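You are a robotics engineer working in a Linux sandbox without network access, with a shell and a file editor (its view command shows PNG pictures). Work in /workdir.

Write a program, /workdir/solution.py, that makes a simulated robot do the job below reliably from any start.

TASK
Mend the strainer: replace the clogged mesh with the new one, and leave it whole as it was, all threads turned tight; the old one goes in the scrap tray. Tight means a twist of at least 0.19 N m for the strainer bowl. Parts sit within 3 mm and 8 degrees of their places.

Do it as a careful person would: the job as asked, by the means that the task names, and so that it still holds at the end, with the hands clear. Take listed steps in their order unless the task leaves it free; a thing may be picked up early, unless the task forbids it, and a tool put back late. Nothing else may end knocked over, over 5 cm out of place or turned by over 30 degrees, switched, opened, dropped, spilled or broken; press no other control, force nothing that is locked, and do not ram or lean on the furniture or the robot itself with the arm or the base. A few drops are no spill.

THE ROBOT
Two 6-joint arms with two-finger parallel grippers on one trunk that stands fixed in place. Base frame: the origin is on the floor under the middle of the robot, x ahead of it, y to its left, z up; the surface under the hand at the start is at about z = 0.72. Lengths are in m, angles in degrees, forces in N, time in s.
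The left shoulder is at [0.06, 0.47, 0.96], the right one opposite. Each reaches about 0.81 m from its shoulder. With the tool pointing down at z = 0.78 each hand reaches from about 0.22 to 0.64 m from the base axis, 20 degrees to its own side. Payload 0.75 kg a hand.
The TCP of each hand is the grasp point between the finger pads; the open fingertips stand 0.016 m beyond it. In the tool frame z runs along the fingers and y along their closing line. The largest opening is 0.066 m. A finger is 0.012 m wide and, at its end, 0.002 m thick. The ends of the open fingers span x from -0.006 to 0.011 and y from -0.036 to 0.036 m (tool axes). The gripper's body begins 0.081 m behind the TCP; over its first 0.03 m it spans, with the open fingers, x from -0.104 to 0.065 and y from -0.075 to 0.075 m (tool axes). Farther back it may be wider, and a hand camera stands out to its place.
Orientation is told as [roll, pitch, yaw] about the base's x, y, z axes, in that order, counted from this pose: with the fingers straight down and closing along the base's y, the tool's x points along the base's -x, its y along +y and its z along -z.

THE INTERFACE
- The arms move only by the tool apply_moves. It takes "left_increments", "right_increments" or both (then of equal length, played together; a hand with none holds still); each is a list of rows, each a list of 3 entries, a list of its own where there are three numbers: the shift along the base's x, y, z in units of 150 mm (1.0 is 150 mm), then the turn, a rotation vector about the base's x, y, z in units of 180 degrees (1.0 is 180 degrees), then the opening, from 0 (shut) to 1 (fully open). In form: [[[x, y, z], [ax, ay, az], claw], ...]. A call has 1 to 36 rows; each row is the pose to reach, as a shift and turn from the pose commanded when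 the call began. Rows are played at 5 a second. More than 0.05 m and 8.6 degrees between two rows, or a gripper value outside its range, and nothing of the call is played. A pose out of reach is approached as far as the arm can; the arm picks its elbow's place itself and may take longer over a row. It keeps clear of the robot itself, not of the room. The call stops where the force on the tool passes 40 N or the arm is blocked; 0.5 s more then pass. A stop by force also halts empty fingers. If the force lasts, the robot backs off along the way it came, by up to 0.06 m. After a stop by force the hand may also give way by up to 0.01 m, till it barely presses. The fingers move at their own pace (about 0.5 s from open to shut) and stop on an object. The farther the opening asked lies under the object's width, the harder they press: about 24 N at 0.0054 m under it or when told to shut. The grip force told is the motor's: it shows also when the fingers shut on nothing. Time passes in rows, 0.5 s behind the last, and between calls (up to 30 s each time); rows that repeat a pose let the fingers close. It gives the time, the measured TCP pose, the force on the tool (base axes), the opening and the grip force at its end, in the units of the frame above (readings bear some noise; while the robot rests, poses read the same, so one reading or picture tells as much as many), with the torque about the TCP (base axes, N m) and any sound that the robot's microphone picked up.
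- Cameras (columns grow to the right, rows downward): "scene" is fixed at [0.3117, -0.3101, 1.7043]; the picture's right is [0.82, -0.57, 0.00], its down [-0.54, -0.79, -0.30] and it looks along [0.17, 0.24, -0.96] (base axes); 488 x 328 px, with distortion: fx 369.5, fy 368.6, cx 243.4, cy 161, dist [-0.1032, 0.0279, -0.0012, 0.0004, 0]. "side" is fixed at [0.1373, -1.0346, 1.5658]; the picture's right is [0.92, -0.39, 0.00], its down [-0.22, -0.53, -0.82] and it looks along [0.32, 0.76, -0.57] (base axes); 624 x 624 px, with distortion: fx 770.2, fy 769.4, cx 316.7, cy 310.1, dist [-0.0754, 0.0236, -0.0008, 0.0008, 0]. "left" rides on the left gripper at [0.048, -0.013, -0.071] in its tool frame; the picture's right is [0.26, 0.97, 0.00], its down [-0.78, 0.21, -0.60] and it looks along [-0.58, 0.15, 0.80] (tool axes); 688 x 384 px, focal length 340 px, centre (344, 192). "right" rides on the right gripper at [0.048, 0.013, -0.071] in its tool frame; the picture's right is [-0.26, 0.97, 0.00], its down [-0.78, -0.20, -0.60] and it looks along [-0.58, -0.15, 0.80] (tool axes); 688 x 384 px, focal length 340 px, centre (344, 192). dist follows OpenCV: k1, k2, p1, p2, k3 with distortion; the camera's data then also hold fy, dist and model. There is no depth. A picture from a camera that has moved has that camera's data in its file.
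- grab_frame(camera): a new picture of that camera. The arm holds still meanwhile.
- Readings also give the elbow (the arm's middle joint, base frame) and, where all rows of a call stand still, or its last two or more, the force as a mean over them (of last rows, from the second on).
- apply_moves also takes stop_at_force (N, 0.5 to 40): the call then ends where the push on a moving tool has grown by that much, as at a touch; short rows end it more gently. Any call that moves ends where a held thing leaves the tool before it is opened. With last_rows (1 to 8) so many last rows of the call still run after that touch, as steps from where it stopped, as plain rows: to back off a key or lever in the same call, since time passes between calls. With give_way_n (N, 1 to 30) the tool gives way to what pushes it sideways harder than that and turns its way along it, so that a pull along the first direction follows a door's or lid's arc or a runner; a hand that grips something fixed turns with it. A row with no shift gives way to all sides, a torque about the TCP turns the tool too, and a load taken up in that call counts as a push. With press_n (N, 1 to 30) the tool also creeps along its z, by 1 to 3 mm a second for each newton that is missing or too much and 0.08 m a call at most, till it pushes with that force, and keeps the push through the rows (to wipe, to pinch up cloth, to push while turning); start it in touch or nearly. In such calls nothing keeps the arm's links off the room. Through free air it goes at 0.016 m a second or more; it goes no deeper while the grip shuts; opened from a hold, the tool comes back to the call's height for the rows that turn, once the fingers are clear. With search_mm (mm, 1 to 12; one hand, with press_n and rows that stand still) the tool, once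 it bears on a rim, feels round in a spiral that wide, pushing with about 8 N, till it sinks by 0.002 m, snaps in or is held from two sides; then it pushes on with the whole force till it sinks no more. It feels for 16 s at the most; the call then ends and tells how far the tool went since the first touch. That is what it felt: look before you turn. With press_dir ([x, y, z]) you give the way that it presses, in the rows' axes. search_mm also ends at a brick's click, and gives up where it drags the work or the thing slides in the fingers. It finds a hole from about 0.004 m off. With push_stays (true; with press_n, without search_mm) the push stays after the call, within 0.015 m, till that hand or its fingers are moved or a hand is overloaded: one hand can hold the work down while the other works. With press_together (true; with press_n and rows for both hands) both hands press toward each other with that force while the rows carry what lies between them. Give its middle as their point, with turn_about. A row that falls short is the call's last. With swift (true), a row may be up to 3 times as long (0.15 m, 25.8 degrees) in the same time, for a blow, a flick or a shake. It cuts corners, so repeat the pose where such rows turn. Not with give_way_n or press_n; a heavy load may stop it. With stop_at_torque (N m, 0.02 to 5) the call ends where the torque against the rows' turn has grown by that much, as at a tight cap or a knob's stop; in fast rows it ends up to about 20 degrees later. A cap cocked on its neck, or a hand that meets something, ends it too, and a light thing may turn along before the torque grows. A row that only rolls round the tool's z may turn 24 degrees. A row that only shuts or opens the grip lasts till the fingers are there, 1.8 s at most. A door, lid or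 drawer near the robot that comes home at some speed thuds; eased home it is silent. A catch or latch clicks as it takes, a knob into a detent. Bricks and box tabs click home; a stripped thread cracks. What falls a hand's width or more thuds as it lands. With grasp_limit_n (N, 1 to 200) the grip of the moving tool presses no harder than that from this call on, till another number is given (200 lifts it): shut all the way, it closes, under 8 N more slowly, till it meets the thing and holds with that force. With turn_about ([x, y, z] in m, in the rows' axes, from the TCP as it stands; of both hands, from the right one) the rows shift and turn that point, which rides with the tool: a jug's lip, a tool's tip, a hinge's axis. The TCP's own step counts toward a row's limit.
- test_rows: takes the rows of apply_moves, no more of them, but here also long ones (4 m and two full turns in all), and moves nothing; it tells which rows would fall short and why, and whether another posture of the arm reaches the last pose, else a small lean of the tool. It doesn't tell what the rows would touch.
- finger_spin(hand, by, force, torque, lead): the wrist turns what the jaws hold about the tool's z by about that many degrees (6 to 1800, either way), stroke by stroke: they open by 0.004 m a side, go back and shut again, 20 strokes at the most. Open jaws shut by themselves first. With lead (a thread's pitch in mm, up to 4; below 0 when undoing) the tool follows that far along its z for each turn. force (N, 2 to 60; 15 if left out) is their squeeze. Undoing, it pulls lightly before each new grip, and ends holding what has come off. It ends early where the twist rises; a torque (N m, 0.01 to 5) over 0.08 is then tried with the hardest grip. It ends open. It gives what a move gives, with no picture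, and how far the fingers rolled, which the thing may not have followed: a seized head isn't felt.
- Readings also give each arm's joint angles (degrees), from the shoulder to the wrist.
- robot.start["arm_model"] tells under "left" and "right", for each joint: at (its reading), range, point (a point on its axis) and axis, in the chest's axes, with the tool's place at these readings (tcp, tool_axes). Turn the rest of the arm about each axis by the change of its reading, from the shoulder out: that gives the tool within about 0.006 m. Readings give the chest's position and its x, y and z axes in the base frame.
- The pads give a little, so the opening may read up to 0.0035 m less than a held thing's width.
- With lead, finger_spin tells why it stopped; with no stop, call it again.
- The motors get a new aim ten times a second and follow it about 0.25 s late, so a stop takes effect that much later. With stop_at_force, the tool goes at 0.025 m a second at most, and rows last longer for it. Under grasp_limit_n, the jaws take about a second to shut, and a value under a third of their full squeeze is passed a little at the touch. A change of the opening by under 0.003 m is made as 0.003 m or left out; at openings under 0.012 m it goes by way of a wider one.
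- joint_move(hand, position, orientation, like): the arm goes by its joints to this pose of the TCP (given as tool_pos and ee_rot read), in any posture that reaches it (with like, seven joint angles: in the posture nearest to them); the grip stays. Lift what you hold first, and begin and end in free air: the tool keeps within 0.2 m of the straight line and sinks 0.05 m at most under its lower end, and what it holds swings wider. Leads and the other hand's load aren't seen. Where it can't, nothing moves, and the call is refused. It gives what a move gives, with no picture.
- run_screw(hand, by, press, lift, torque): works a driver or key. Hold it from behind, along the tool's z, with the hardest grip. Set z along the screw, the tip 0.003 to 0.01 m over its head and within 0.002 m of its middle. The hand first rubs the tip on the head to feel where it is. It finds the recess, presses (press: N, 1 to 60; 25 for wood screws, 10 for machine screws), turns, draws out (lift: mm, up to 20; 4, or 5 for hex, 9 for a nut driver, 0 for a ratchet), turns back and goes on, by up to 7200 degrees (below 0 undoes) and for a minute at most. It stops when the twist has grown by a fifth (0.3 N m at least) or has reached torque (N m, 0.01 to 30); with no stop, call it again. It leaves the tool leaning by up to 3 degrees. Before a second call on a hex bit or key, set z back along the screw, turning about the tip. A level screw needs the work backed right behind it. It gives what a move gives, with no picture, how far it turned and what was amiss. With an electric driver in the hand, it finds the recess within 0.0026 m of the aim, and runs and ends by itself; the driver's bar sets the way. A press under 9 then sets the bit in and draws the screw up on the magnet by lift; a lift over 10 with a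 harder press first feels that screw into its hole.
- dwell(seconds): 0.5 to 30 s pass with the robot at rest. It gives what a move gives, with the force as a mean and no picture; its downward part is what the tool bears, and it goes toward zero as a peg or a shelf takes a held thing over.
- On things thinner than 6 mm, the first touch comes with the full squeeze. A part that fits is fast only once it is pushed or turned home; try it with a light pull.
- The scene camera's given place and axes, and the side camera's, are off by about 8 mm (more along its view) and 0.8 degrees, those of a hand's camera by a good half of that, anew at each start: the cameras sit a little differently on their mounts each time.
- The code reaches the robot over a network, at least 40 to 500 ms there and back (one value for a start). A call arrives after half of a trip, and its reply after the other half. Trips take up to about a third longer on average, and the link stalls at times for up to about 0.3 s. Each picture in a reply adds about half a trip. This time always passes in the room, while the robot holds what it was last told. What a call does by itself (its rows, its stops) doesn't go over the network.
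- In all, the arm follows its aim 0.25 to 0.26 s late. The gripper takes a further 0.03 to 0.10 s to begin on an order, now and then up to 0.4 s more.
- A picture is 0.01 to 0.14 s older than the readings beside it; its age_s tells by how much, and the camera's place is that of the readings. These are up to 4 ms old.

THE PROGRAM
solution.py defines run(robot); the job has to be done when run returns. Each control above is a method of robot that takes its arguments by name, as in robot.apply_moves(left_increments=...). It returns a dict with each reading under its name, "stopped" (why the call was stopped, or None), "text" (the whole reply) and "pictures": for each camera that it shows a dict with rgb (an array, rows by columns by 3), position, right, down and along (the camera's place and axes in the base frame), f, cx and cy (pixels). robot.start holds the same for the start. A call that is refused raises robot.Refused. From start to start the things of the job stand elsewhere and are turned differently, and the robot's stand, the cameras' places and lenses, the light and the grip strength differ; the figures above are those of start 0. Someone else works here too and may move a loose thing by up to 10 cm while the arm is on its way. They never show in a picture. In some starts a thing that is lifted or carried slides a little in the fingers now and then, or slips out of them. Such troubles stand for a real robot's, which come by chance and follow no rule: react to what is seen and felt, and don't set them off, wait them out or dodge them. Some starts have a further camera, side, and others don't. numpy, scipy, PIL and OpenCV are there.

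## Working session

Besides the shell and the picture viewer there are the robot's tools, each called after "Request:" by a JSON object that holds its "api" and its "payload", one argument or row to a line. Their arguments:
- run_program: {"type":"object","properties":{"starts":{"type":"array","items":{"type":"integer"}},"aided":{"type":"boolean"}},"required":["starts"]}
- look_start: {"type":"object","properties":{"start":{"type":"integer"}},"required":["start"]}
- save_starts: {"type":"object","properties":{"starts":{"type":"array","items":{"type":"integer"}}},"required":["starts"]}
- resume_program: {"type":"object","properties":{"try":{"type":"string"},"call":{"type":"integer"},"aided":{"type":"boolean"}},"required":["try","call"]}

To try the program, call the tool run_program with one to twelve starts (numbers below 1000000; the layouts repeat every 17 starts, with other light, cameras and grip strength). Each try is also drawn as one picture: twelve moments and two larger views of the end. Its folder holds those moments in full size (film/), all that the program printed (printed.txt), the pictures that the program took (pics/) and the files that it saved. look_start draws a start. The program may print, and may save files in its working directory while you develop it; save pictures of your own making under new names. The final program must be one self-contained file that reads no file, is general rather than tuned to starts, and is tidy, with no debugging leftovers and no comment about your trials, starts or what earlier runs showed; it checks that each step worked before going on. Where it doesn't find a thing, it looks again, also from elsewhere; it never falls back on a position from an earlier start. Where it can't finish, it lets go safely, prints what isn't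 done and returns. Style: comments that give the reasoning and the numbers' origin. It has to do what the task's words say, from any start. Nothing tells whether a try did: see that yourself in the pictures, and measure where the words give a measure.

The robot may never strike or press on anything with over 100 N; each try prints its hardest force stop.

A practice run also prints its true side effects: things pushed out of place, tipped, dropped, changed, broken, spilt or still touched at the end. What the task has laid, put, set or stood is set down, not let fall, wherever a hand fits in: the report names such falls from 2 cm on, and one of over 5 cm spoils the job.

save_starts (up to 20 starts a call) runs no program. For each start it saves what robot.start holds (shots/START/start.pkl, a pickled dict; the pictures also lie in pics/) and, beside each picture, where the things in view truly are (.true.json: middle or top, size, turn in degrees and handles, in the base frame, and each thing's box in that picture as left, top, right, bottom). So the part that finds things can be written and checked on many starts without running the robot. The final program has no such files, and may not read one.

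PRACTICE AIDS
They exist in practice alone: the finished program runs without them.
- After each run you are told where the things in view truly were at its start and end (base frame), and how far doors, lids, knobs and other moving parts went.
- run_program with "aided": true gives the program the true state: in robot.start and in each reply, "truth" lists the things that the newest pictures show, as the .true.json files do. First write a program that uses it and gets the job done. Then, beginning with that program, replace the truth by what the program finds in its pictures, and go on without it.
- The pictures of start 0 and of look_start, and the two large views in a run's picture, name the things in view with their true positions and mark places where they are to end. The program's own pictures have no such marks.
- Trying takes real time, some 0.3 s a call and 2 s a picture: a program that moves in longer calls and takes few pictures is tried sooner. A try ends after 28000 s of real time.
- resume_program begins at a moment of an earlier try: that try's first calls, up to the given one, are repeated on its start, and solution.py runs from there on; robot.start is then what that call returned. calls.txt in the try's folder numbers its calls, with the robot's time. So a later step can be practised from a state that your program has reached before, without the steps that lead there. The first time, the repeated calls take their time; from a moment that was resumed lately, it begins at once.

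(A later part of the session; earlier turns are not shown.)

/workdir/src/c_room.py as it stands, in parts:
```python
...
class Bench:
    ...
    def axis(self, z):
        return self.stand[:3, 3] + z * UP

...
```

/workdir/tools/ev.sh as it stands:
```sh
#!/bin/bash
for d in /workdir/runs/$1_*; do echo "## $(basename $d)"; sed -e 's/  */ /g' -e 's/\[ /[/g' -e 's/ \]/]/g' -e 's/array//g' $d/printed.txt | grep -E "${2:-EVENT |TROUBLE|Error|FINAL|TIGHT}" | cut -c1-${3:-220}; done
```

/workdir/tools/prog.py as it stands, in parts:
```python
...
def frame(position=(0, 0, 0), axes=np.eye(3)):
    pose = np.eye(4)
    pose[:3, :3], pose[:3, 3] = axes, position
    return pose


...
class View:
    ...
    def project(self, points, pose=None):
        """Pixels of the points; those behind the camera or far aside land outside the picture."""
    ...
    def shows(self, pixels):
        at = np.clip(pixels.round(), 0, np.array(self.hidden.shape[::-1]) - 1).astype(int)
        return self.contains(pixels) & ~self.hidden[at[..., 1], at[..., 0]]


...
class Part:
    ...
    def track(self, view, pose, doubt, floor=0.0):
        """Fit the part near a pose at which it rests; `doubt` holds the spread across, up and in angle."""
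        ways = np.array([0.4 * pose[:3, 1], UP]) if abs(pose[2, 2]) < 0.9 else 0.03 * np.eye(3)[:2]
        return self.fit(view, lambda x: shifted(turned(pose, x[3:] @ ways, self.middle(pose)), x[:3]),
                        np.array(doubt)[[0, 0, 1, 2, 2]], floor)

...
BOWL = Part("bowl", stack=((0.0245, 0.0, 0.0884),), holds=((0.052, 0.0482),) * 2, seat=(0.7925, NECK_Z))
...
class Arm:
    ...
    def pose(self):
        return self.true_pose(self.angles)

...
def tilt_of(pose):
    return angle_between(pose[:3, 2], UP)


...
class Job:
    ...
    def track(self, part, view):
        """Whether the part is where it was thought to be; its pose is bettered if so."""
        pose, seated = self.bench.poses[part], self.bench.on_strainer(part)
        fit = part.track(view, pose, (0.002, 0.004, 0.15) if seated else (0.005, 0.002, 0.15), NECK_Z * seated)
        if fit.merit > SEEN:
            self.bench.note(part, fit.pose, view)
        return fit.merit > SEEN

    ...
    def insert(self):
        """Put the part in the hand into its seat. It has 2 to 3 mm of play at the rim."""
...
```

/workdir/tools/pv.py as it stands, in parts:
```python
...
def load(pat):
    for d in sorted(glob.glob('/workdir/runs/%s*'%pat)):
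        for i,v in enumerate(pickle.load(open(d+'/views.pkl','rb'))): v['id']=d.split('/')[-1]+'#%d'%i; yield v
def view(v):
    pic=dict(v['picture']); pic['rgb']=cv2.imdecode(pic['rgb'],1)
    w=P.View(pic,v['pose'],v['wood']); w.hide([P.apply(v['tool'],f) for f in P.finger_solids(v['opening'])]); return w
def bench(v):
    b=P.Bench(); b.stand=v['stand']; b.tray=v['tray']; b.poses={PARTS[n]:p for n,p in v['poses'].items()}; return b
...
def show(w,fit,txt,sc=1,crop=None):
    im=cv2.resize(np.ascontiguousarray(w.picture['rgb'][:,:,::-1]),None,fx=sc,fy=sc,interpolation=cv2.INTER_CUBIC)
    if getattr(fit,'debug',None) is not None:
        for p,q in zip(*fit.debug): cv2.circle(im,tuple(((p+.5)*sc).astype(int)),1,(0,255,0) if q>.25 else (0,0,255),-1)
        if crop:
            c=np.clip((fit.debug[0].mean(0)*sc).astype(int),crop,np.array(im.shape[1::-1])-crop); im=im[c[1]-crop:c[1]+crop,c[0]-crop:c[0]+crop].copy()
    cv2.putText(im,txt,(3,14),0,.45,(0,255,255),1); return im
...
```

Request:
{"api": "run_program", "payload": {
  "starts": [308,320,321,322,323,324,325,326,327,328,329,330],
  "aided": true
}}

```text
start 308: the program ran to its end; ended at 982 s after 371 calls; force stops 0; side effects: none; picture: runs/044_start308/film.png
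truly, at the start (base frame, m): new mesh middle [0.553, 0.086, 0.765], turned 95.0 degrees; mesh plug middle [0.463, -0.08, 0.852], turned -90.0 degrees; strainer bowl middle [0.463, -0.08, 0.831], turned -90.0 degrees; clogged mesh middle [0.463, -0.08, 0.815], turned -90.0 degrees; scrap tray top [0.533, -0.33, 0.736], turned -90.0 degrees; strainer stand middle [0.463, -0.08, 0.765], turned -90.0 degrees; strainer kit board middle [0.503, -0.08, 0.732], turned -90.0 degrees
truly, at the end (base frame, m): new mesh middle [0.463, -0.079, 0.815], turned 81.0 degrees; mesh plug middle [0.463, -0.079, 0.852], turned 6.0 degrees; strainer bowl middle [0.463, -0.08, 0.831], turned -54.0 degrees; clogged mesh middle [0.533, -0.331, 0.769], turned -119.0 degrees; scrap tray top [0.533, -0.33, 0.736], turned -90.0 degrees; scrap tray middle [0.533, -0.33, 0.744], turned -90.0 degrees; red thermometer middle [0.598, 0.496, 0.743], turned -90.0 degrees; blue valve cap middle [0.583, 0.565, 0.735], turned -90.0 degrees; blue thermometer middle [0.598, 0.424, 0.743], turned -90.0 degrees; blue valve cap middle [0.583, 0.63, 0.735], turned -90.0 degrees; square parts block middle [0.629, 0.46, 0.733], turned -90.0 degrees; air vent middle [0.66, 0.496, 0.762], turned -90.0 degrees; air vent middle [0.66, 0.424, 0.762], turned -90.0 degrees; blue valve cap middle [0.648, 0.565, 0.735], turned -90.0 degrees; blue valve cap middle [0.648, 0.63, 0.735], turned -90.0 degrees

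start 320: the program ran to its end; ended at 988 s after 334 calls; force stops 0; side effects: none; picture: runs/044_start320/film.png
truly, at the start (base frame, m): new mesh middle [0.478, 0.171, 0.765], turned 101.0 degrees; mesh plug middle [0.463, -0.08, 0.852], turned -90.0 degrees; strainer bowl middle [0.463, -0.08, 0.831], turned -90.0 degrees; clogged mesh middle [0.463, -0.08, 0.815], turned -90.0 degrees; scrap tray top [0.533, -0.33, 0.736], turned -90.0 degrees; strainer stand middle [0.463, -0.08, 0.765], turned -90.0 degrees; strainer kit board middle [0.503, -0.08, 0.732], turned -90.0 degrees; scrap tray middle [0.533, -0.33, 0.744], turned -90.0 degrees
truly, at the end (base frame, m): new mesh middle [0.463, -0.08, 0.815], turned 84.0 degrees; mesh plug middle [0.464, -0.08, 0.852], turned 8.0 degrees; strainer bowl middle [0.463, -0.08, 0.831], turned -59.0 degrees; clogged mesh middle [0.533, -0.327, 0.769], turned -119.0 degrees; scrap tray middle [0.535, -0.33, 0.744], turned -90.0 degrees; red thermometer middle [0.598, 0.496, 0.743], turned -90.0 degrees; blue valve cap middle [0.583, 0.565, 0.735], turned -90.0 degrees; blue thermometer middle [0.598, 0.424, 0.743], turned -90.0 degrees; blue valve cap middle [0.583, 0.63, 0.735], turned -90.0 degrees; square parts block middle [0.629, 0.46, 0.733], turned -90.0 degrees; air vent middle [0.66, 0.496, 0.762], turned -90.0 degrees; air vent middle [0.66, 0.424, 0.762], turned -90.0 degrees; blue valve cap middle [0.648, 0.565, 0.735], turned -90.0 degrees; blue valve cap middle [0.648, 0.63, 0.735], turned -90.0 degrees

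start 321: the program ran to its end; ended at 1050 s after 359 calls; force stops 0; side effects: none; picture: runs/044_start321/film.png
truly, at the start (base frame, m): new mesh middle [0.478, 0.123, 0.765], turned -132.0 degrees; mesh plug middle [0.413, -0.03, 0.852], turned -90.0 degrees; strainer bowl middle [0.413, -0.03, 0.831], turned -90.0 degrees; clogged mesh middle [0.413, -0.03, 0.815], turned -90.0 degrees; scrap tray top [0.483, -0.28, 0.736], turned -90.0 degrees; strainer stand middle [0.413, -0.03, 0.765], turned -90.0 degrees; strainer kit board middle [0.453, -0.03, 0.732], turned -90.0 degrees; scrap tray middle [0.483, -0.28, 0.744], turned -90.0 degrees
truly, at the end (base frame, m): new mesh middle [0.413, -0.03, 0.815], turned -147.0 degrees; mesh plug middle [0.413, -0.03, 0.852], turned 5.0 degrees; strainer bowl middle [0.413, -0.03, 0.831], turned -42.0 degrees; clogged mesh middle [0.483, -0.276, 0.769], turned -117.0 degrees; scrap tray top [0.484, -0.279, 0.736], turned -90.0 degrees; blue thermometer middle [0.548, 0.474, 0.743], turned -90.0 degrees; red thermometer middle [0.548, 0.546, 0.743], turned -90.0 degrees; blue valve cap middle [0.533, 0.615, 0.735], turned -90.0 degrees; square parts block middle [0.579, 0.51, 0.733], turned -90.0 degrees; scrap tray middle [0.484, -0.279, 0.744], turned -90.0 degrees; air vent middle [0.61, 0.474, 0.762], turned -90.0 degrees; air vent middle [0.61, 0.546, 0.762], turned -90.0 degrees; blue valve cap middle [0.533, 0.68, 0.735], turned -90.0 degrees; blue valve cap middle [0.598, 0.615, 0.735], turned -90.0 degrees; blue valve cap middle [0.598, 0.68, 0.735], turned -90.0 degrees

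start 322: the program ran to its end; ended at 947 s after 341 calls; force stops 0; side effects: none; picture: runs/044_start322/film.png
truly, at the start (base frame, m): new mesh middle [0.48, 0.043, 0.765], turned 107.0 degrees; mesh plug middle [0.463, -0.08, 0.852], turned -90.0 degrees; strainer bowl middle [0.463, -0.08, 0.831], turned -90.0 degrees; clogged mesh middle [0.463, -0.08, 0.815], turned -90.0 degrees; scrap tray top [0.533, -0.33, 0.736], turned -90.0 degrees; strainer stand middle [0.463, -0.08, 0.765], turned -90.0 degrees; scrap tray middle [0.533, -0.33, 0.744], turned -90.0 degrees; strainer kit board middle [0.503, -0.08, 0.732], turned -90.0 degrees
truly, at the end (base frame, m): new mesh middle [0.463, -0.079, 0.815], turned 97.0 degrees; mesh plug middle [0.464, -0.079, 0.852], turned 6.0 degrees; strainer bowl middle [0.463, -0.08, 0.831], turned -49.0 degrees; clogged mesh middle [0.531, -0.328, 0.769], turned -128.0 degrees; scrap tray top [0.533, -0.33, 0.736], turned -90.0 degrees; red thermometer middle [0.598, 0.496, 0.743], turned -90.0 degrees; scrap tray middle [0.533, -0.33, 0.744], turned -90.0 degrees; blue valve cap middle [0.583, 0.565, 0.735], turned -90.0 degrees; blue thermometer middle [0.598, 0.424, 0.743], turned -90.0 degrees; blue valve cap middle [0.583, 0.63, 0.735], turned -90.0 degrees; square parts block middle [0.629, 0.46, 0.733], turned -90.0 degrees; air vent middle [0.66, 0.496, 0.762], turned -90.0 degrees; air vent middle [0.66, 0.424, 0.762], turned -90.0 degrees; blue valve cap middle [0.648, 0.565, 0.735], turned -90.0 degrees; blue valve cap middle [0.648, 0.63, 0.735], turned -90.0 degrees

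start 323: the program ran to its end; ended at 1138 s after 455 calls; force stops 0; side effects: none; picture: runs/044_start323/film.png
truly, at the start (base frame, m): new mesh middle [0.463, 0.127, 0.765], turned 153.0 degrees; mesh plug middle [0.513, -0.08, 0.852], turned -90.0 degrees; strainer bowl middle [0.513, -0.08, 0.831], turned -90.0 degrees; clogged mesh middle [0.513, -0.08, 0.815], turned -90.0 degrees; scrap tray top [0.583, -0.33, 0.736], turned -90.0 degrees; strainer stand middle [0.513, -0.08, 0.765], turned -90.0 degrees; strainer kit board middle [0.553, -0.08, 0.732], turned -90.0 degrees; scrap tray middle [0.583, -0.33, 0.744], turned -90.0 degrees
truly, at the end (base frame, m): new mesh middle [0.513, -0.079, 0.815], turned 143.0 degrees; mesh plug middle [0.513, -0.079, 0.852], turned -88.0 degrees; strainer bowl middle [0.512, -0.079, 0.831], turned 116.0 degrees; clogged mesh middle [0.583, -0.326, 0.769], turned -115.0 degrees; scrap tray top [0.583, -0.33, 0.736], turned -90.0 degrees; scrap tray middle [0.583, -0.33, 0.744], turned -90.0 degrees; red thermometer middle [0.648, 0.496, 0.743], turned -90.0 degrees; blue valve cap middle [0.633, 0.565, 0.735], turned -90.0 degrees; blue thermometer middle [0.648, 0.424, 0.743], turned -90.0 degrees; blue valve cap middle [0.633, 0.63, 0.735], turned -90.0 degrees

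start 324: the program ran to its end; ended at 542 s after 156 calls; force stops 0; side effects: none; picture: runs/044_start324/film.png
truly, at the start (base frame, m): new mesh middle [0.405, 0.122, 0.765], turned -11.0 degrees; mesh plug middle [0.413, -0.03, 0.852], turned -90.0 degrees; strainer bowl middle [0.413, -0.03, 0.831], turned -90.0 degrees; clogged mesh middle [0.413, -0.03, 0.815], turned -90.0 degrees; scrap tray top [0.483, -0.28, 0.736], turned -90.0 degrees; strainer stand middle [0.413, -0.03, 0.765], turned -90.0 degrees; strainer kit board middle [0.453, -0.03, 0.732], turned -90.0 degrees; scrap tray middle [0.483, -0.28, 0.744], turned -90.0 degrees
truly, at the end (base frame, m): new mesh middle [0.405, 0.122, 0.765], turned -11.0 degrees; mesh plug middle [0.413, -0.03, 0.852], turned -90.0 degrees; strainer bowl middle [0.413, -0.03, 0.837], turned -28.0 degrees; clogged mesh middle [0.413, -0.03, 0.815], turned -90.0 degrees; scrap tray top [0.483, -0.28, 0.736], turned -90.0 degrees; blue thermometer middle [0.548, 0.474, 0.743], turned -90.0 degrees; red thermometer middle [0.548, 0.546, 0.743], turned -90.0 degrees; blue valve cap middle [0.533, 0.615, 0.735], turned -90.0 degrees; square parts block middle [0.579, 0.51, 0.733], turned -90.0 degrees; air vent middle [0.61, 0.474, 0.762], turned -90.0 degrees; scrap tray middle [0.483, -0.28, 0.744], turned -90.0 degrees; air vent middle [0.61, 0.546, 0.762], turned -90.0 degrees; blue valve cap middle [0.533, 0.68, 0.735], turned -90.0 degrees; blue valve cap middle [0.598, 0.615, 0.735], turned -90.0 degrees; blue valve cap middle [0.598, 0.68, 0.735], turned -90.0 degrees

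start 325: the program ran to its end; ended at 977 s after 343 calls; force stops 0; side effects: none; picture: runs/044_start325/film.png
truly, at the start (base frame, m): new mesh middle [0.553, 0.086, 0.765], turned 95.0 degrees; mesh plug middle [0.463, -0.08, 0.852], turned -90.0 degrees; strainer bowl middle [0.463, -0.08, 0.831], turned -90.0 degrees; clogged mesh middle [0.463, -0.08, 0.815], turned -90.0 degrees; scrap tray top [0.533, -0.33, 0.736], turned -90.0 degrees; strainer stand middle [0.463, -0.08, 0.765], turned -90.0 degrees; strainer kit board middle [0.503, -0.08, 0.732], turned -90.0 degrees
truly, at the end (base frame, m): new mesh middle [0.464, -0.079, 0.815], turned 81.0 degrees; mesh plug middle [0.464, -0.079, 0.852], turned 14.0 degrees; strainer bowl middle [0.463, -0.08, 0.831], turned -30.0 degrees; clogged mesh middle [0.534, -0.327, 0.769], turned -118.0 degrees; scrap tray top [0.533, -0.33, 0.736], turned -90.0 degrees; scrap tray middle [0.533, -0.33, 0.744], turned -90.0 degrees; red thermometer middle [0.598, 0.496, 0.743], turned -90.0 degrees; blue valve cap middle [0.583, 0.565, 0.735], turned -90.0 degrees; blue thermometer middle [0.598, 0.424, 0.743], turned -90.0 degrees; blue valve cap middle [0.583, 0.63, 0.735], turned -90.0 degrees; square parts block middle [0.629, 0.46, 0.733], turned -90.0 degrees; air vent middle [0.66, 0.496, 0.762], turned -90.0 degrees; air vent middle [0.66, 0.424, 0.762], turned -90.0 degrees; blue valve cap middle [0.648, 0.565, 0.735], turned -90.0 degrees; blue valve cap middle [0.648, 0.63, 0.735], turned -90.0 degrees

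start 326: the program ran to its end; ended at 897 s after 337 calls; force stops 0; side effects: none; picture: runs/044_start326/film.png
truly, at the start (base frame, m): new mesh middle [0.495, 0.131, 0.765], turned -26.0 degrees; mesh plug middle [0.413, -0.13, 0.852], turned -90.0 degrees; strainer bowl middle [0.413, -0.13, 0.831], turned -90.0 degrees; clogged mesh middle [0.413, -0.13, 0.815], turned -90.0 degrees; scrap tray top [0.483, -0.38, 0.736], turned -90.0 degrees; strainer stand middle [0.413, -0.13, 0.765], turned -90.0 degrees; strainer kit board middle [0.453, -0.13, 0.732], turned -90.0 degrees; blue thermometer middle [0.548, 0.374, 0.743], turned -90.0 degrees
truly, at the end (base frame, m): new mesh middle [0.413, -0.13, 0.815], turned -45.0 degrees; mesh plug middle [0.414, -0.13, 0.852], turned -89.0 degrees; strainer bowl middle [0.413, -0.13, 0.831], turned -31.0 degrees; clogged mesh middle [0.482, -0.378, 0.769], turned -122.0 degrees; scrap tray top [0.484, -0.38, 0.736], turned -90.0 degrees; scrap tray middle [0.484, -0.38, 0.744], turned -90.0 degrees; blue valve cap middle [0.533, 0.515, 0.735], turned -90.0 degrees; red thermometer middle [0.548, 0.446, 0.743], turned -90.0 degrees; blue valve cap middle [0.533, 0.58, 0.735], turned -90.0 degrees; blue thermometer middle [0.548, 0.374, 0.743], turned -90.0 degrees; air vent middle [0.61, 0.446, 0.762], turned -90.0 degrees; blue valve cap middle [0.598, 0.515, 0.735], turned -90.0 degrees; square parts block middle [0.579, 0.41, 0.733], turned -90.0 degrees; blue valve cap middle [0.598, 0.58, 0.735], turned -90.0 degrees; air vent middle [0.61, 0.374, 0.762], turned -90.0 degrees; red handle middle [0.661, 0.555, 0.73], turned -94.0 degrees

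start 327: the program ran to its end; ended at 949 s after 342 calls; force stops 0; side effects: none; picture: runs/044_start327/film.png
truly, at the start (base frame, m): new mesh middle [0.428, 0.204, 0.765], turned 177.0 degrees; mesh plug middle [0.413, -0.03, 0.852], turned -90.0 degrees; strainer bowl middle [0.413, -0.03, 0.831], turned -90.0 degrees; clogged mesh middle [0.413, -0.03, 0.815], turned -90.0 degrees; scrap tray top [0.483, -0.28, 0.736], turned -90.0 degrees; strainer stand middle [0.413, -0.03, 0.765], turned -90.0 degrees; scrap tray middle [0.483, -0.28, 0.744], turned -90.0 degrees; strainer kit board middle [0.453, -0.03, 0.732], turned -90.0 degrees
truly, at the end (base frame, m): new mesh middle [0.413, -0.03, 0.815], turned 156.0 degrees; mesh plug middle [0.413, -0.03, 0.852], turned -161.0 degrees; strainer bowl middle [0.413, -0.03, 0.831], turned -26.0 degrees; clogged mesh middle [0.483, -0.277, 0.769], turned -118.0 degrees; scrap tray top [0.483, -0.28, 0.736], turned -90.0 degrees; blue thermometer middle [0.548, 0.474, 0.743], turned -90.0 degrees; red thermometer middle [0.548, 0.546, 0.743], turned -90.0 degrees; blue valve cap middle [0.533, 0.615, 0.735], turned -90.0 degrees; square parts block middle [0.579, 0.51, 0.733], turned -90.0 degrees; air vent middle [0.61, 0.474, 0.762], turned -90.0 degrees; air vent middle [0.61, 0.546, 0.762], turned -90.0 degrees; scrap tray middle [0.483, -0.28, 0.744], turned -90.0 degrees; blue valve cap middle [0.533, 0.68, 0.735], turned -90.0 degrees; blue valve cap middle [0.598, 0.615, 0.735], turned -90.0 degrees; blue valve cap middle [0.598, 0.68, 0.735], turned -90.0 degrees

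start 328: the program ran to its end; ended at 1019 s after 366 calls; force stops 0; side effects: none; picture: runs/044_start328/film.png
truly, at the start (base frame, m): new mesh middle [0.447, 0.204, 0.765], turned -56.0 degrees; mesh plug middle [0.463, -0.08, 0.852], turned -90.0 degrees; strainer bowl middle [0.463, -0.08, 0.831], turned -90.0 degrees; clogged mesh middle [0.463, -0.08, 0.815], turned -90.0 degrees; scrap tray top [0.533, -0.33, 0.736], turned -90.0 degrees; strainer stand middle [0.463, -0.08, 0.765], turned -90.0 degrees; strainer kit board middle [0.503, -0.08, 0.732], turned -90.0 degrees; scrap tray middle [0.533, -0.33, 0.744], turned -90.0 degrees
truly, at the end (base frame, m): new mesh middle [0.463, -0.08, 0.815], turned -78.0 degrees; mesh plug middle [0.463, -0.079, 0.852], turned 40.0 degrees; strainer bowl middle [0.463, -0.08, 0.831], turned -56.0 degrees; clogged mesh middle [0.533, -0.33, 0.769], turned -120.0 degrees; scrap tray top [0.533, -0.33, 0.736], turned -90.0 degrees; scrap tray middle [0.533, -0.33, 0.744], turned -90.0 degrees; red thermometer middle [0.598, 0.496, 0.743], turned -90.0 degrees; blue valve cap middle [0.583, 0.565, 0.735], turned -90.0 degrees; blue thermometer middle [0.598, 0.424, 0.743], turned -90.0 degrees; blue valve cap middle [0.583, 0.63, 0.735], turned -90.0 degrees; square parts block middle [0.629, 0.46, 0.733], turned -90.0 degrees; air vent middle [0.66, 0.496, 0.762], turned -90.0 degrees; air vent middle [0.66, 0.424, 0.762], turned -90.0 degrees; blue valve cap middle [0.648, 0.565, 0.735], turned -90.0 degrees; blue valve cap middle [0.648, 0.63, 0.735], turned -90.0 degrees

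start 329: the program ran to its end; ended at 976 s after 371 calls; force stops 0; side effects: none; picture: runs/044_start329/film.png
truly, at the start (base frame, m): new mesh middle [0.525, 0.216, 0.765], turned 73.0 degrees; mesh plug middle [0.463, -0.08, 0.852], turned -90.0 degrees; strainer bowl middle [0.463, -0.08, 0.831], turned -90.0 degrees; clogged mesh middle [0.463, -0.08, 0.815], turned -90.0 degrees; scrap tray top [0.533, -0.33, 0.736], turned -90.0 degrees; strainer stand middle [0.463, -0.08, 0.765], turned -90.0 degrees; strainer kit board middle [0.503, -0.08, 0.732], turned -90.0 degrees; scrap tray middle [0.533, -0.33, 0.744], turned -90.0 degrees
truly, at the end (base frame, m): new mesh middle [0.463, -0.08, 0.815], turned 48.0 degrees; mesh plug middle [0.462, -0.08, 0.852], turned 6.0 degrees; strainer bowl middle [0.463, -0.08, 0.831], turned -72.0 degrees; clogged mesh middle [0.532, -0.327, 0.769], turned -118.0 degrees; scrap tray top [0.533, -0.33, 0.736], turned -90.0 degrees; scrap tray middle [0.533, -0.33, 0.744], turned -90.0 degrees; red thermometer middle [0.598, 0.496, 0.743], turned -90.0 degrees; blue valve cap middle [0.583, 0.565, 0.735], turned -90.0 degrees; blue thermometer middle [0.598, 0.424, 0.743], turned -90.0 degrees; blue valve cap middle [0.583, 0.63, 0.735], turned -90.0 degrees; square parts block middle [0.629, 0.46, 0.733], turned -90.0 degrees; air vent middle [0.66, 0.496, 0.762], turned -90.0 degrees; air vent middle [0.66, 0.424, 0.762], turned -90.0 degrees; blue valve cap middle [0.648, 0.565, 0.735], turned -90.0 degrees; blue valve cap middle [0.648, 0.63, 0.735], turned -90.0 degrees

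start 330: the program ran to its end; ended at 1056 s after 365 calls; force stops 0; side effects: none; picture: runs/044_start330/film.png
truly, at the start (base frame, m): new mesh middle [0.438, 0.099, 0.765], turned -122.0 degrees; mesh plug middle [0.413, -0.13, 0.852], turned -90.0 degrees; strainer bowl middle [0.413, -0.13, 0.831], turned -90.0 degrees; clogged mesh middle [0.413, -0.13, 0.815], turned -90.0 degrees; scrap tray top [0.483, -0.38, 0.736], turned -90.0 degrees; strainer stand middle [0.413, -0.13, 0.765], turned -90.0 degrees; scrap tray middle [0.483, -0.38, 0.744], turned -90.0 degrees; strainer kit board middle [0.453, -0.13, 0.732], turned -90.0 degrees; blue thermometer middle [0.548, 0.374, 0.743], turned -90.0 degrees
truly, at the end (base frame, m): new mesh middle [0.413, -0.13, 0.815], turned -127.0 degrees; mesh plug middle [0.413, -0.129, 0.852], turned -82.0 degrees; strainer bowl middle [0.413, -0.13, 0.831], turned -43.0 degrees; clogged mesh middle [0.484, -0.377, 0.769], turned -123.0 degrees; scrap tray top [0.483, -0.38, 0.736], turned -90.0 degrees; scrap tray middle [0.483, -0.38, 0.744], turned -90.0 degrees; blue valve cap middle [0.533, 0.515, 0.735], turned -90.0 degrees; red thermometer middle [0.548, 0.446, 0.743], turned -90.0 degrees; blue valve cap middle [0.533, 0.58, 0.735], turned -90.0 degrees; blue thermometer middle [0.548, 0.374, 0.743], turned -90.0 degrees; square parts block middle [0.579, 0.41, 0.733], turned -90.0 degrees; air vent middle [0.61, 0.374, 0.762], turned -90.0 degrees; strainer stand middle [0.413, -0.13, 0.765], turned -90.0 degrees
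```

```bash
cd /workdir; tools/ev.sh 044 'Trying|Giving|CRASH|SLID|MOVED|UNSOUND' 150; grep -v '^$' runs/044_start324/printed.txt | grep -v '^    go' | tail -75 | cut -c1-150
```

```text
## 044_start308
 WATCH MOVED bowl at [-47.9 -146.7 775.9] tilt 0 err [-0.9 0.3 -0.1] truetilt 0
Trying again: something has been moved.
## 044_start320
## 044_start321
look#67 c349 turn_bowl right 10/10 UNSOUND chg [0.0 0.0 0.0] stand [-0.7 0.2] true [-0.0 0.0] -90.0
## 044_start322
## 044_start323
look#43 c195 bring right 9/10 UNSOUND chg [0.0 0.0 0.0] stand [-1.6 0.2] true [-1.0 0.0] -89.0
## 044_start324
Trying again: the bowl slipped out of the fingers.
Giving up: the bowl is nowhere to be seen. Not done: take the bowl off; take the plug off; put the clogged mesh in the scrap tray; put the new mesh in
## 044_start325
## 044_start326
look#46 c206 take right 23/37 UNSOUND chg [0.0 0.0 0.0] stand [-0.3 -0.5] true [-0.0 0.0] -90.0
## 044_start327
## 044_start328
## 044_start329
## 044_start330
look#5 c22 survey right 70/76 ok chg [-0.1 0.4 -0.4] stand [-0.5 1.1] true [-0.0 0.0] -90.0
  search new mesh merit 0.50 at [103.2 -254.9 750.6] tilt 90 err [111.2 -406.9 -14.4] truetilt 0
look#6 c24 survey right 195/195 ok chg [-0.5 1.1 1.0] stand [-0.5 1.0] true [-0.0 0.0] -90.0
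  search new mesh merit 0.37 at [-36.3 -9.7 760.1] tilt 89 err [-28.3 -161.7 -4.9] truetilt 0
look#7 c26 survey right 199/199 ok chg [-0.2 -0.5 0.0] stand [-0.5 1.0] true [-0.0 0.0] -90.0
  search new mesh merit 0.31 at [-37.3 -11.0 757.0] tilt 91 err [-29.3 -163.0 -8.0] truetilt 0
look#8 c31 survey left 176/176 ok chg [-0.7 0.3 -0.0] stand [-0.6 -1.2] true [-0.0 0.0] -90.0
  search new mesh merit 0.82 at [-8.6 151.7 765.1] tilt 0 err [-0.6 -0.3 0.1] truetilt 0
look#9 c33 survey left 101/101 ok chg [0.1 0.1 -0.2] stand [-0.6 -1.2] true [-0.0 0.0] -90.0
  FOUND new mesh at [-8.1 151.7 764.1] tilt 0 err [-0.1 -0.3 -0.9] truetilt 0
STROKES right lean 0 swing 150
look#10 c39 look_at_strainer right 129/132 ok chg [1.1 -2.1 0.5] stand [-0.9 -1.2] true [-0.0 0.0] -90.0
look#11 c42 turn_bowl right 85/98 ok chg [-0.1 -2.0 0.2] stand [-0.8 -1.0] true [-0.0 0.0] -90.0
  shut 0.0484
look#12 c48 turn_bowl right 38/38 ok chg [0.5 0.0 0.4] stand [-0.8 -0.9] true [-0.0 0.0] -90.0
look#13 c51 turn_bowl right 100/111 ok chg [0.0 -0.3 -0.6] stand [-0.7 -0.9] true [-0.0 0.0] -90.0
  shut 0.0484
look#14 c57 turn_bowl right 37/37 ok chg [0.6 -0.0 0.6] stand [-0.7 -0.6] true [-0.0 0.0] -90.0
look#15 c60 turn_bowl right 104/116 ok chg [-0.2 -1.0 -0.5] stand [-0.7 -0.5] true [-0.0 0.0] -90.0
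  shut 0.0481
look#16 c67 turn_bowl right 40/41 ok chg [0.5 0.2 0.4] stand [-0.8 -0.4] true [-0.0 0.0] -90.0
look#17 c70 turn_bowl right 104/116 ok chg [0.0 -0.4 -0.8] stand [-0.6 -0.4] true [-0.0 0.0] -90.0
  shut 0.0478
look#18 c79 turn_bowl right 42/42 ok chg [0.2 0.2 0.5] stand [-0.5 -0.5] true [-0.0 0.0] -90.0
look#19 c82 turn_bowl right 108/120 ok chg [-0.1 -0.4 -0.3] stand [-0.6 -0.6] true [-0.0 0.0] -90.0
  shut 0.0476
look#20 c90 turn_bowl right 42/42 ok chg [0.1 0.1 0.4] stand [-0.5 -0.7] true [-0.0 0.0] -90.0
look#21 c93 work_thread right 135/142 ok chg [-0.7 -0.3 0.0] stand [-0.4 -0.9] true [-0.0 0.0] -90.0
  track bowl True 0.77 at [-2.8 -1.9 836.5] tilt 0 err [-2.8 -1.9 -0.5] truetilt 0
THREAD 1 (False, np.False_) turned 1500
PLAN bowl right lean 6 roll -159 open 66 tilt 0 spot [2.0 -130.0 732.0]
look#22 c97 approach right 153/153 ok chg [-0.4 0.3 0.1] stand [-0.4 -0.6] true [-0.0 0.0] -90.0
  track bowl True 0.85 at [-0.9 -0.1 836.6] tilt 0 err [-0.9 -0.1 -0.4] truetilt 0
  shut 0.0487
Trying again: the bowl slipped out of the fingers.
look#23 c107 survey right 197/199 ok chg [-0.3 0.1 -0.6] stand [-0.6 -0.6] true [-0.0 0.0] -90.0
  search bowl merit 0.39 at [-124.4 69.6 744.2] tilt 89 err [-124.4 69.6 -92.8] truetilt 0
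look#24 c109 survey right 207/207 ok chg [0.3 0.2 0.3] stand [-0.6 0.2] true [-0.0 0.0] -90.0
  search bowl merit 0.32 at [-120.6 -9.7 743.9] tilt 88 err [-120.6 -9.7 -93.1] truetilt 0
look#25 c111 survey right 78/78 ok chg [0.4 -0.6 -0.2] stand [-0.7 0.2] true [-0.0 0.0] -90.0
  search bowl merit 0.43 at [-132.4 -52.7 744.4] tilt 89 err [-132.4 -52.7 -92.6] truetilt 0
look#26 c113 survey right 106/107 ok chg [1.7 0.4 0.5] stand [-0.6 0.5] true [-0.0 0.0] -90.0
  search bowl merit 0.39 at [-65.8 62.3 776.2] tilt 0 err [-65.8 62.3 -60.8] truetilt 0
look#27 c115 survey right 158/163 ok chg [-0.6 -0.0 -1.4] stand [-0.6 0.6] true [-0.0 0.0] -90.0
  search bowl merit 0.34 at [-121.7 -89.3 743.7] tilt 88 err [-121.7 -89.3 -93.3] truetilt 0
look#28 c117 survey right 52/52 ok chg [0.4 0.2 -0.0] stand [-0.6 0.6] true [-0.0 0.0] -90.0
  search bowl merit 0.42 at [-133.6 -117.1 744.4] tilt 88 err [-133.6 -117.1 -92.6] truetilt 0
look#29 c119 survey right 181/186 ok chg [1.3 0.5 0.7] stand [-0.5 1.4] true [-0.0 0.0] -90.0
  search bowl merit 0.24 at [155.2 -250.8 756.6] tilt 90 err [155.2 -250.8 -80.4] truetilt 0
look#30 c123 survey left 175/175 ok chg [0.5 0.2 0.2] stand [-0.5 -1.3] true [-0.0 0.0] -90.0
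  search bowl merit 0.44 at [-177.1 -59.1 745.6] tilt 93 err [-177.1 -59.1 -91.4] truetilt 0
look#31 c125 survey left 81/81 ok chg [-0.8 1.0 -0.1] stand [-0.6 -1.3] true [-0.0 0.0] -90.0
  search bowl merit 0.44 at [-132.0 56.3 744.4] tilt 91 err [-132.0 56.3 -92.6] truetilt 0
look#32 c130 survey right 46/57 ok chg [0.0 0.0 0.0] stand [-0.6 -1.3] true [-0.0 0.0] -90.0
  search bowl merit 0.31 at [48.0 -296.9 760.6] tilt 89 err [48.0 -296.9 -76.4] truetilt 0
look#33 c132 survey right 51/53 ok chg [-0.2 0.6 -0.2] stand [-0.6 -1.2] true [-0.0 0.0] -90.0
  search bowl merit 0.41 at [-135.4 -157.5 743.6] tilt 89 err [-135.4 -157.5 -93.4] truetilt 0
look#34 c136 survey left 108/108 ok chg [1.3 -0.3 0.5] stand [-0.6 -1.5] true [-0.0 0.0] -90.0
  search bowl merit 0.37 at [42.9 0.7 769.4] tilt 91 err [42.9 0.7 -67.6] truetilt 0
look#35 c140 survey right 64/64 ok chg [0.8 0.2 0.7] stand [-0.6 -1.5] true [-0.0 0.0] -90.0
  search bowl merit 0.31 at [133.5 -358.5 755.2] tilt 88 err [133.5 -358.5 -81.8] truetilt 0
look#36 c143 survey left 107/112 ok chg [-0.4 0.5 -1.1] stand [-0.4 -2.3] true [-0.0 0.0] -90.0
  search bowl merit 0.31 at [-121.7 95.3 743.2] tilt 92 err [-121.7 95.3 -93.8] truetilt 0
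look#37 c145 survey left 48/48 ok chg [0.0 -0.0 -0.0] stand [-0.4 -2.3] true [-0.0 0.0] -90.0
  search bowl merit 0.45 at [-133.4 148.9 744.1] tilt 92 err [-133.4 148.9 -92.9] truetilt 0
look#38 c147 survey left 160/164 ok chg [0.8 0.0 0.8] stand [-0.5 -3.3] true [-0.0 0.0] -90.0
  search bowl merit 0.35 at [87.0 47.4 756.3] tilt 91 err [87.0 47.4 -80.7] truetilt 0
look#39 c149 survey left 54/55 ok chg [0.7 0.8 0.5] stand [-0.5 -3.3] true [-0.0 0.0] -90.0
  search bowl merit 0.29 at [-122.5 387.1 743.6] tilt 90 err [-122.5 387.1 -93.4] truetilt 0
look#40 c151 survey left 43/43 ok chg [-0.9 0.0 -0.1] stand [-0.5 -3.3] true [-0.0 0.0] -90.0
  search bowl merit 0.43 at [-134.7 167.3 744.2] tilt 93 err [-134.7 167.3 -92.8] truetilt 0
look#41 c153 survey left 65/69 ok chg [0.4 0.4 -0.5] stand [-0.5 -3.2] true [-0.0 0.0] -90.0
  search bowl merit 0.25 at [-31.8 356.6 756.9] tilt 90 err [-31.8 356.6 -80.1] truetilt 0
Giving up: the bowl is nowhere to be seen. Not done: take the bowl off; take the plug off; put the clogged mesh in the scrap tray; put the new mesh in
END cpu 57 calls 156 views 42
```

```bash
cd /workdir; grep -v '^$' runs/044_start324/printed.txt | grep -B8 -A4 'Trying' | cut -c1-170; cat > /tmp/f1.py <<'EOF'
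import sys; sys.path.insert(0,'/workdir/tools')
from pv import *
vs=list(load('044_start324')); ims=[]
for i,v in enumerate(vs):
    if i<21: continue
    w=view(v); b=bench(v); top=w.project(b.axis(P.BOWL.seat+P.BOWL.height))
    fit=P.BOWL.track(w,P.frame(b.axis(P.BOWL.seat+.003)),(.002,.005,3),P.NECK_Z)
    f2=P.BOWL.track(w,P.frame(b.axis(P.BOWL.seat)),(.002,.004,.15),P.NECK_Z)
    print(i,top.round(),w.shows(top),'%.2f %.2f'%(fit.merit,f2.merit),len(fit.good),(fit.pose[:3,3]*1e3).round(),round(P.tilt_of(fit.pose)),list(v['poses']))
    if i in(22,23,24,25,26,30): ims.append(show(w,fit,'%d %.2f'%(i,fit.merit),.75))
cv2.imwrite('view/m.png',np.vstack([np.hstack(ims[:3]),np.hstack(ims[3:])]))
EOF
python /tmp/f1.py
```

```text
    go c96 t333 travel [-4.0 -5.6 908.8] miss [0.8 1.5 1.9] F [6.4 6.6 2.0] w 0.0658 st 0.559 lag [-0.1 -1.7 -0.1] 
look#22 c97 approach right 153/153 ok chg [-0.4 0.3 0.1] stand [-0.4 -0.6] true [-0.0 0.0] -90.0
  track bowl True 0.85 at [-0.9 -0.1 836.6] tilt 0 err [-0.9 -0.1 -0.4] truetilt 0
    go c98 t337 approach [-2.2 -3.7 852.0] miss [0.6 0.3 1.3] F [-4.1 -4.8 -2.3] w 0.0658 st 0.551 lag [-0.1 -1.8 -0.2] 
    go c99 t339 settle [-2.2 -3.7 852.0] miss [0.6 0.1 0.5] F [1.2 1.6 -0.2] w 0.0658 st 0.551 lag [-0.0 -1.7 -0.3] 
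  shut 0.0487
    go c101 t343 take [-2.1 -3.1 867.1] miss [0.9 0.6 -0.2] F [2.6 3.1 -0.8] w 0.0487 st 0.553 lag [-0.0 -2.2 0.4] 
    go c102 t345 take [-2.1 -3.1 939.7] miss [-0.1 0.2 -13.2] F [2.6 2.2 1.4] w 0.0 st 0.572 lag [0.1 -1.3 -0.0] STOP stopped in row 7 (right hand): the held thing left t
Trying again: the bowl slipped out of the fingers.
    go c104 t350 recover [-1.6 -3.3 966.6] miss [1.9 0.9 4.1] F [-0.2 -0.8 -1.6] w 0.0661 st 0.580 lag [0.0 -2.0 0.7] 
    go c106 t356 travel [-29.2 -47.4 918.0] miss [0.2 -0.4 2.2] F [1.2 1.9 -0.4] w 0.0661 st 0.440 lag [0.1 -1.3 -0.6] 
look#23 c107 survey right 197/199 ok chg [-0.3 0.1 -0.6] stand [-0.6 -0.6] true [-0.0 0.0] -90.0
  search bowl merit 0.39 at [-124.4 69.6 744.2] tilt 89 err [-124.4 69.6 -92.8] truetilt 0
21 [347. 136.] True 0.81 0.68 53 [ -1.  -1. 792.] 2 ['clogged mesh', 'plug', 'bowl', 'new mesh']
22 [356. 125.] True 0.88 0.89 50 [ -0.   0. 793.] 0 ['clogged mesh', 'plug', 'bowl', 'new mesh']
23 [362.  17.] True 0.61 0.59 30 [ -1.  -1. 794.] 1 ['clogged mesh', 'plug', 'new mesh']
24 [  74. -118.] False 0.00 0.00 6 [ -1.   0. 796.] 0 ['clogged mesh', 'plug', 'new mesh']
25 [ 322. -452.] False 0.00 0.00 0 [ -1.   0. 796.] 0 ['clogged mesh', 'plug', 'new mesh']
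26 [-58. 145.] False 0.53 0.61 32 [  2.  -2. 796.] 1 ['clogged mesh', 'plug', 'new mesh']
27 [-259. -209.] False 0.00 0.00 0 [ -1.   1. 796.] 0 ['clogged mesh', 'plug', 'new mesh']
28 [-153. -647.] False 0.00 0.00 0 [ -1.   1. 796.] 0 ['clogged mesh', 'plug', 'new mesh']
29 [-275.   96.] False 0.00 0.00 0 [ -1.   1. 796.] 0 ['clogged mesh', 'plug', 'new mesh']
30 [ 620. -163.] False 0.00 0.00 0 [ -1.  -1. 796.] 0 ['clogged mesh', 'plug', 'new mesh']
31 [ 330. -465.] False 0.00 0.00 0 [ -1.  -1. 796.] 0 ['clogged mesh', 'plug', 'new mesh']
32 [-479.   -7.] False 0.00 0.00 0 [ -1.  -1. 796.] 0 ['clogged mesh', 'plug', 'new mesh']
33 [-525. -287.] False 0.00 0.00 0 [ -1.  -1. 796.] 0 ['clogged mesh', 'plug', 'new mesh']
34 [763. 100.] False 0.49 0.55 31 [  3.   4. 797.] 3 ['clogged mesh', 'plug', 'new mesh']
35 [-440.  220.] False 0.00 0.00 0 [ -1.  -1. 796.] 0 ['clogged mesh', 'plug', 'new mesh']
36 [ 930. -304.] False 0.00 0.00 0 [ -0.  -2. 796.] 0 ['clogged mesh', 'plug', 'new mesh']
37 [ 760. -793.] False 0.00 0.00 0 [ -0.  -2. 796.] 0 ['clogged mesh', 'plug', 'new mesh']
38 [979.  26.] False 0.00 0.00 0 [ -1.  -3. 796.] 0 ['clogged mesh', 'plug', 'new mesh']
39 [1152. -167.] False 0.00 0.00 0 [ -0.  -3. 796.] 0 ['clogged mesh', 'plug', 'new mesh']
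40 [1153. -580.] False 0.00 0.00 0 [ -0.  -3. 796.] 0 ['clogged mesh', 'plug', 'new mesh']
41 [1133.   97.] False 0.00 0.00 0 [ -0.  -3. 796.] 0 ['clogged mesh', 'plug', 'new mesh']
```

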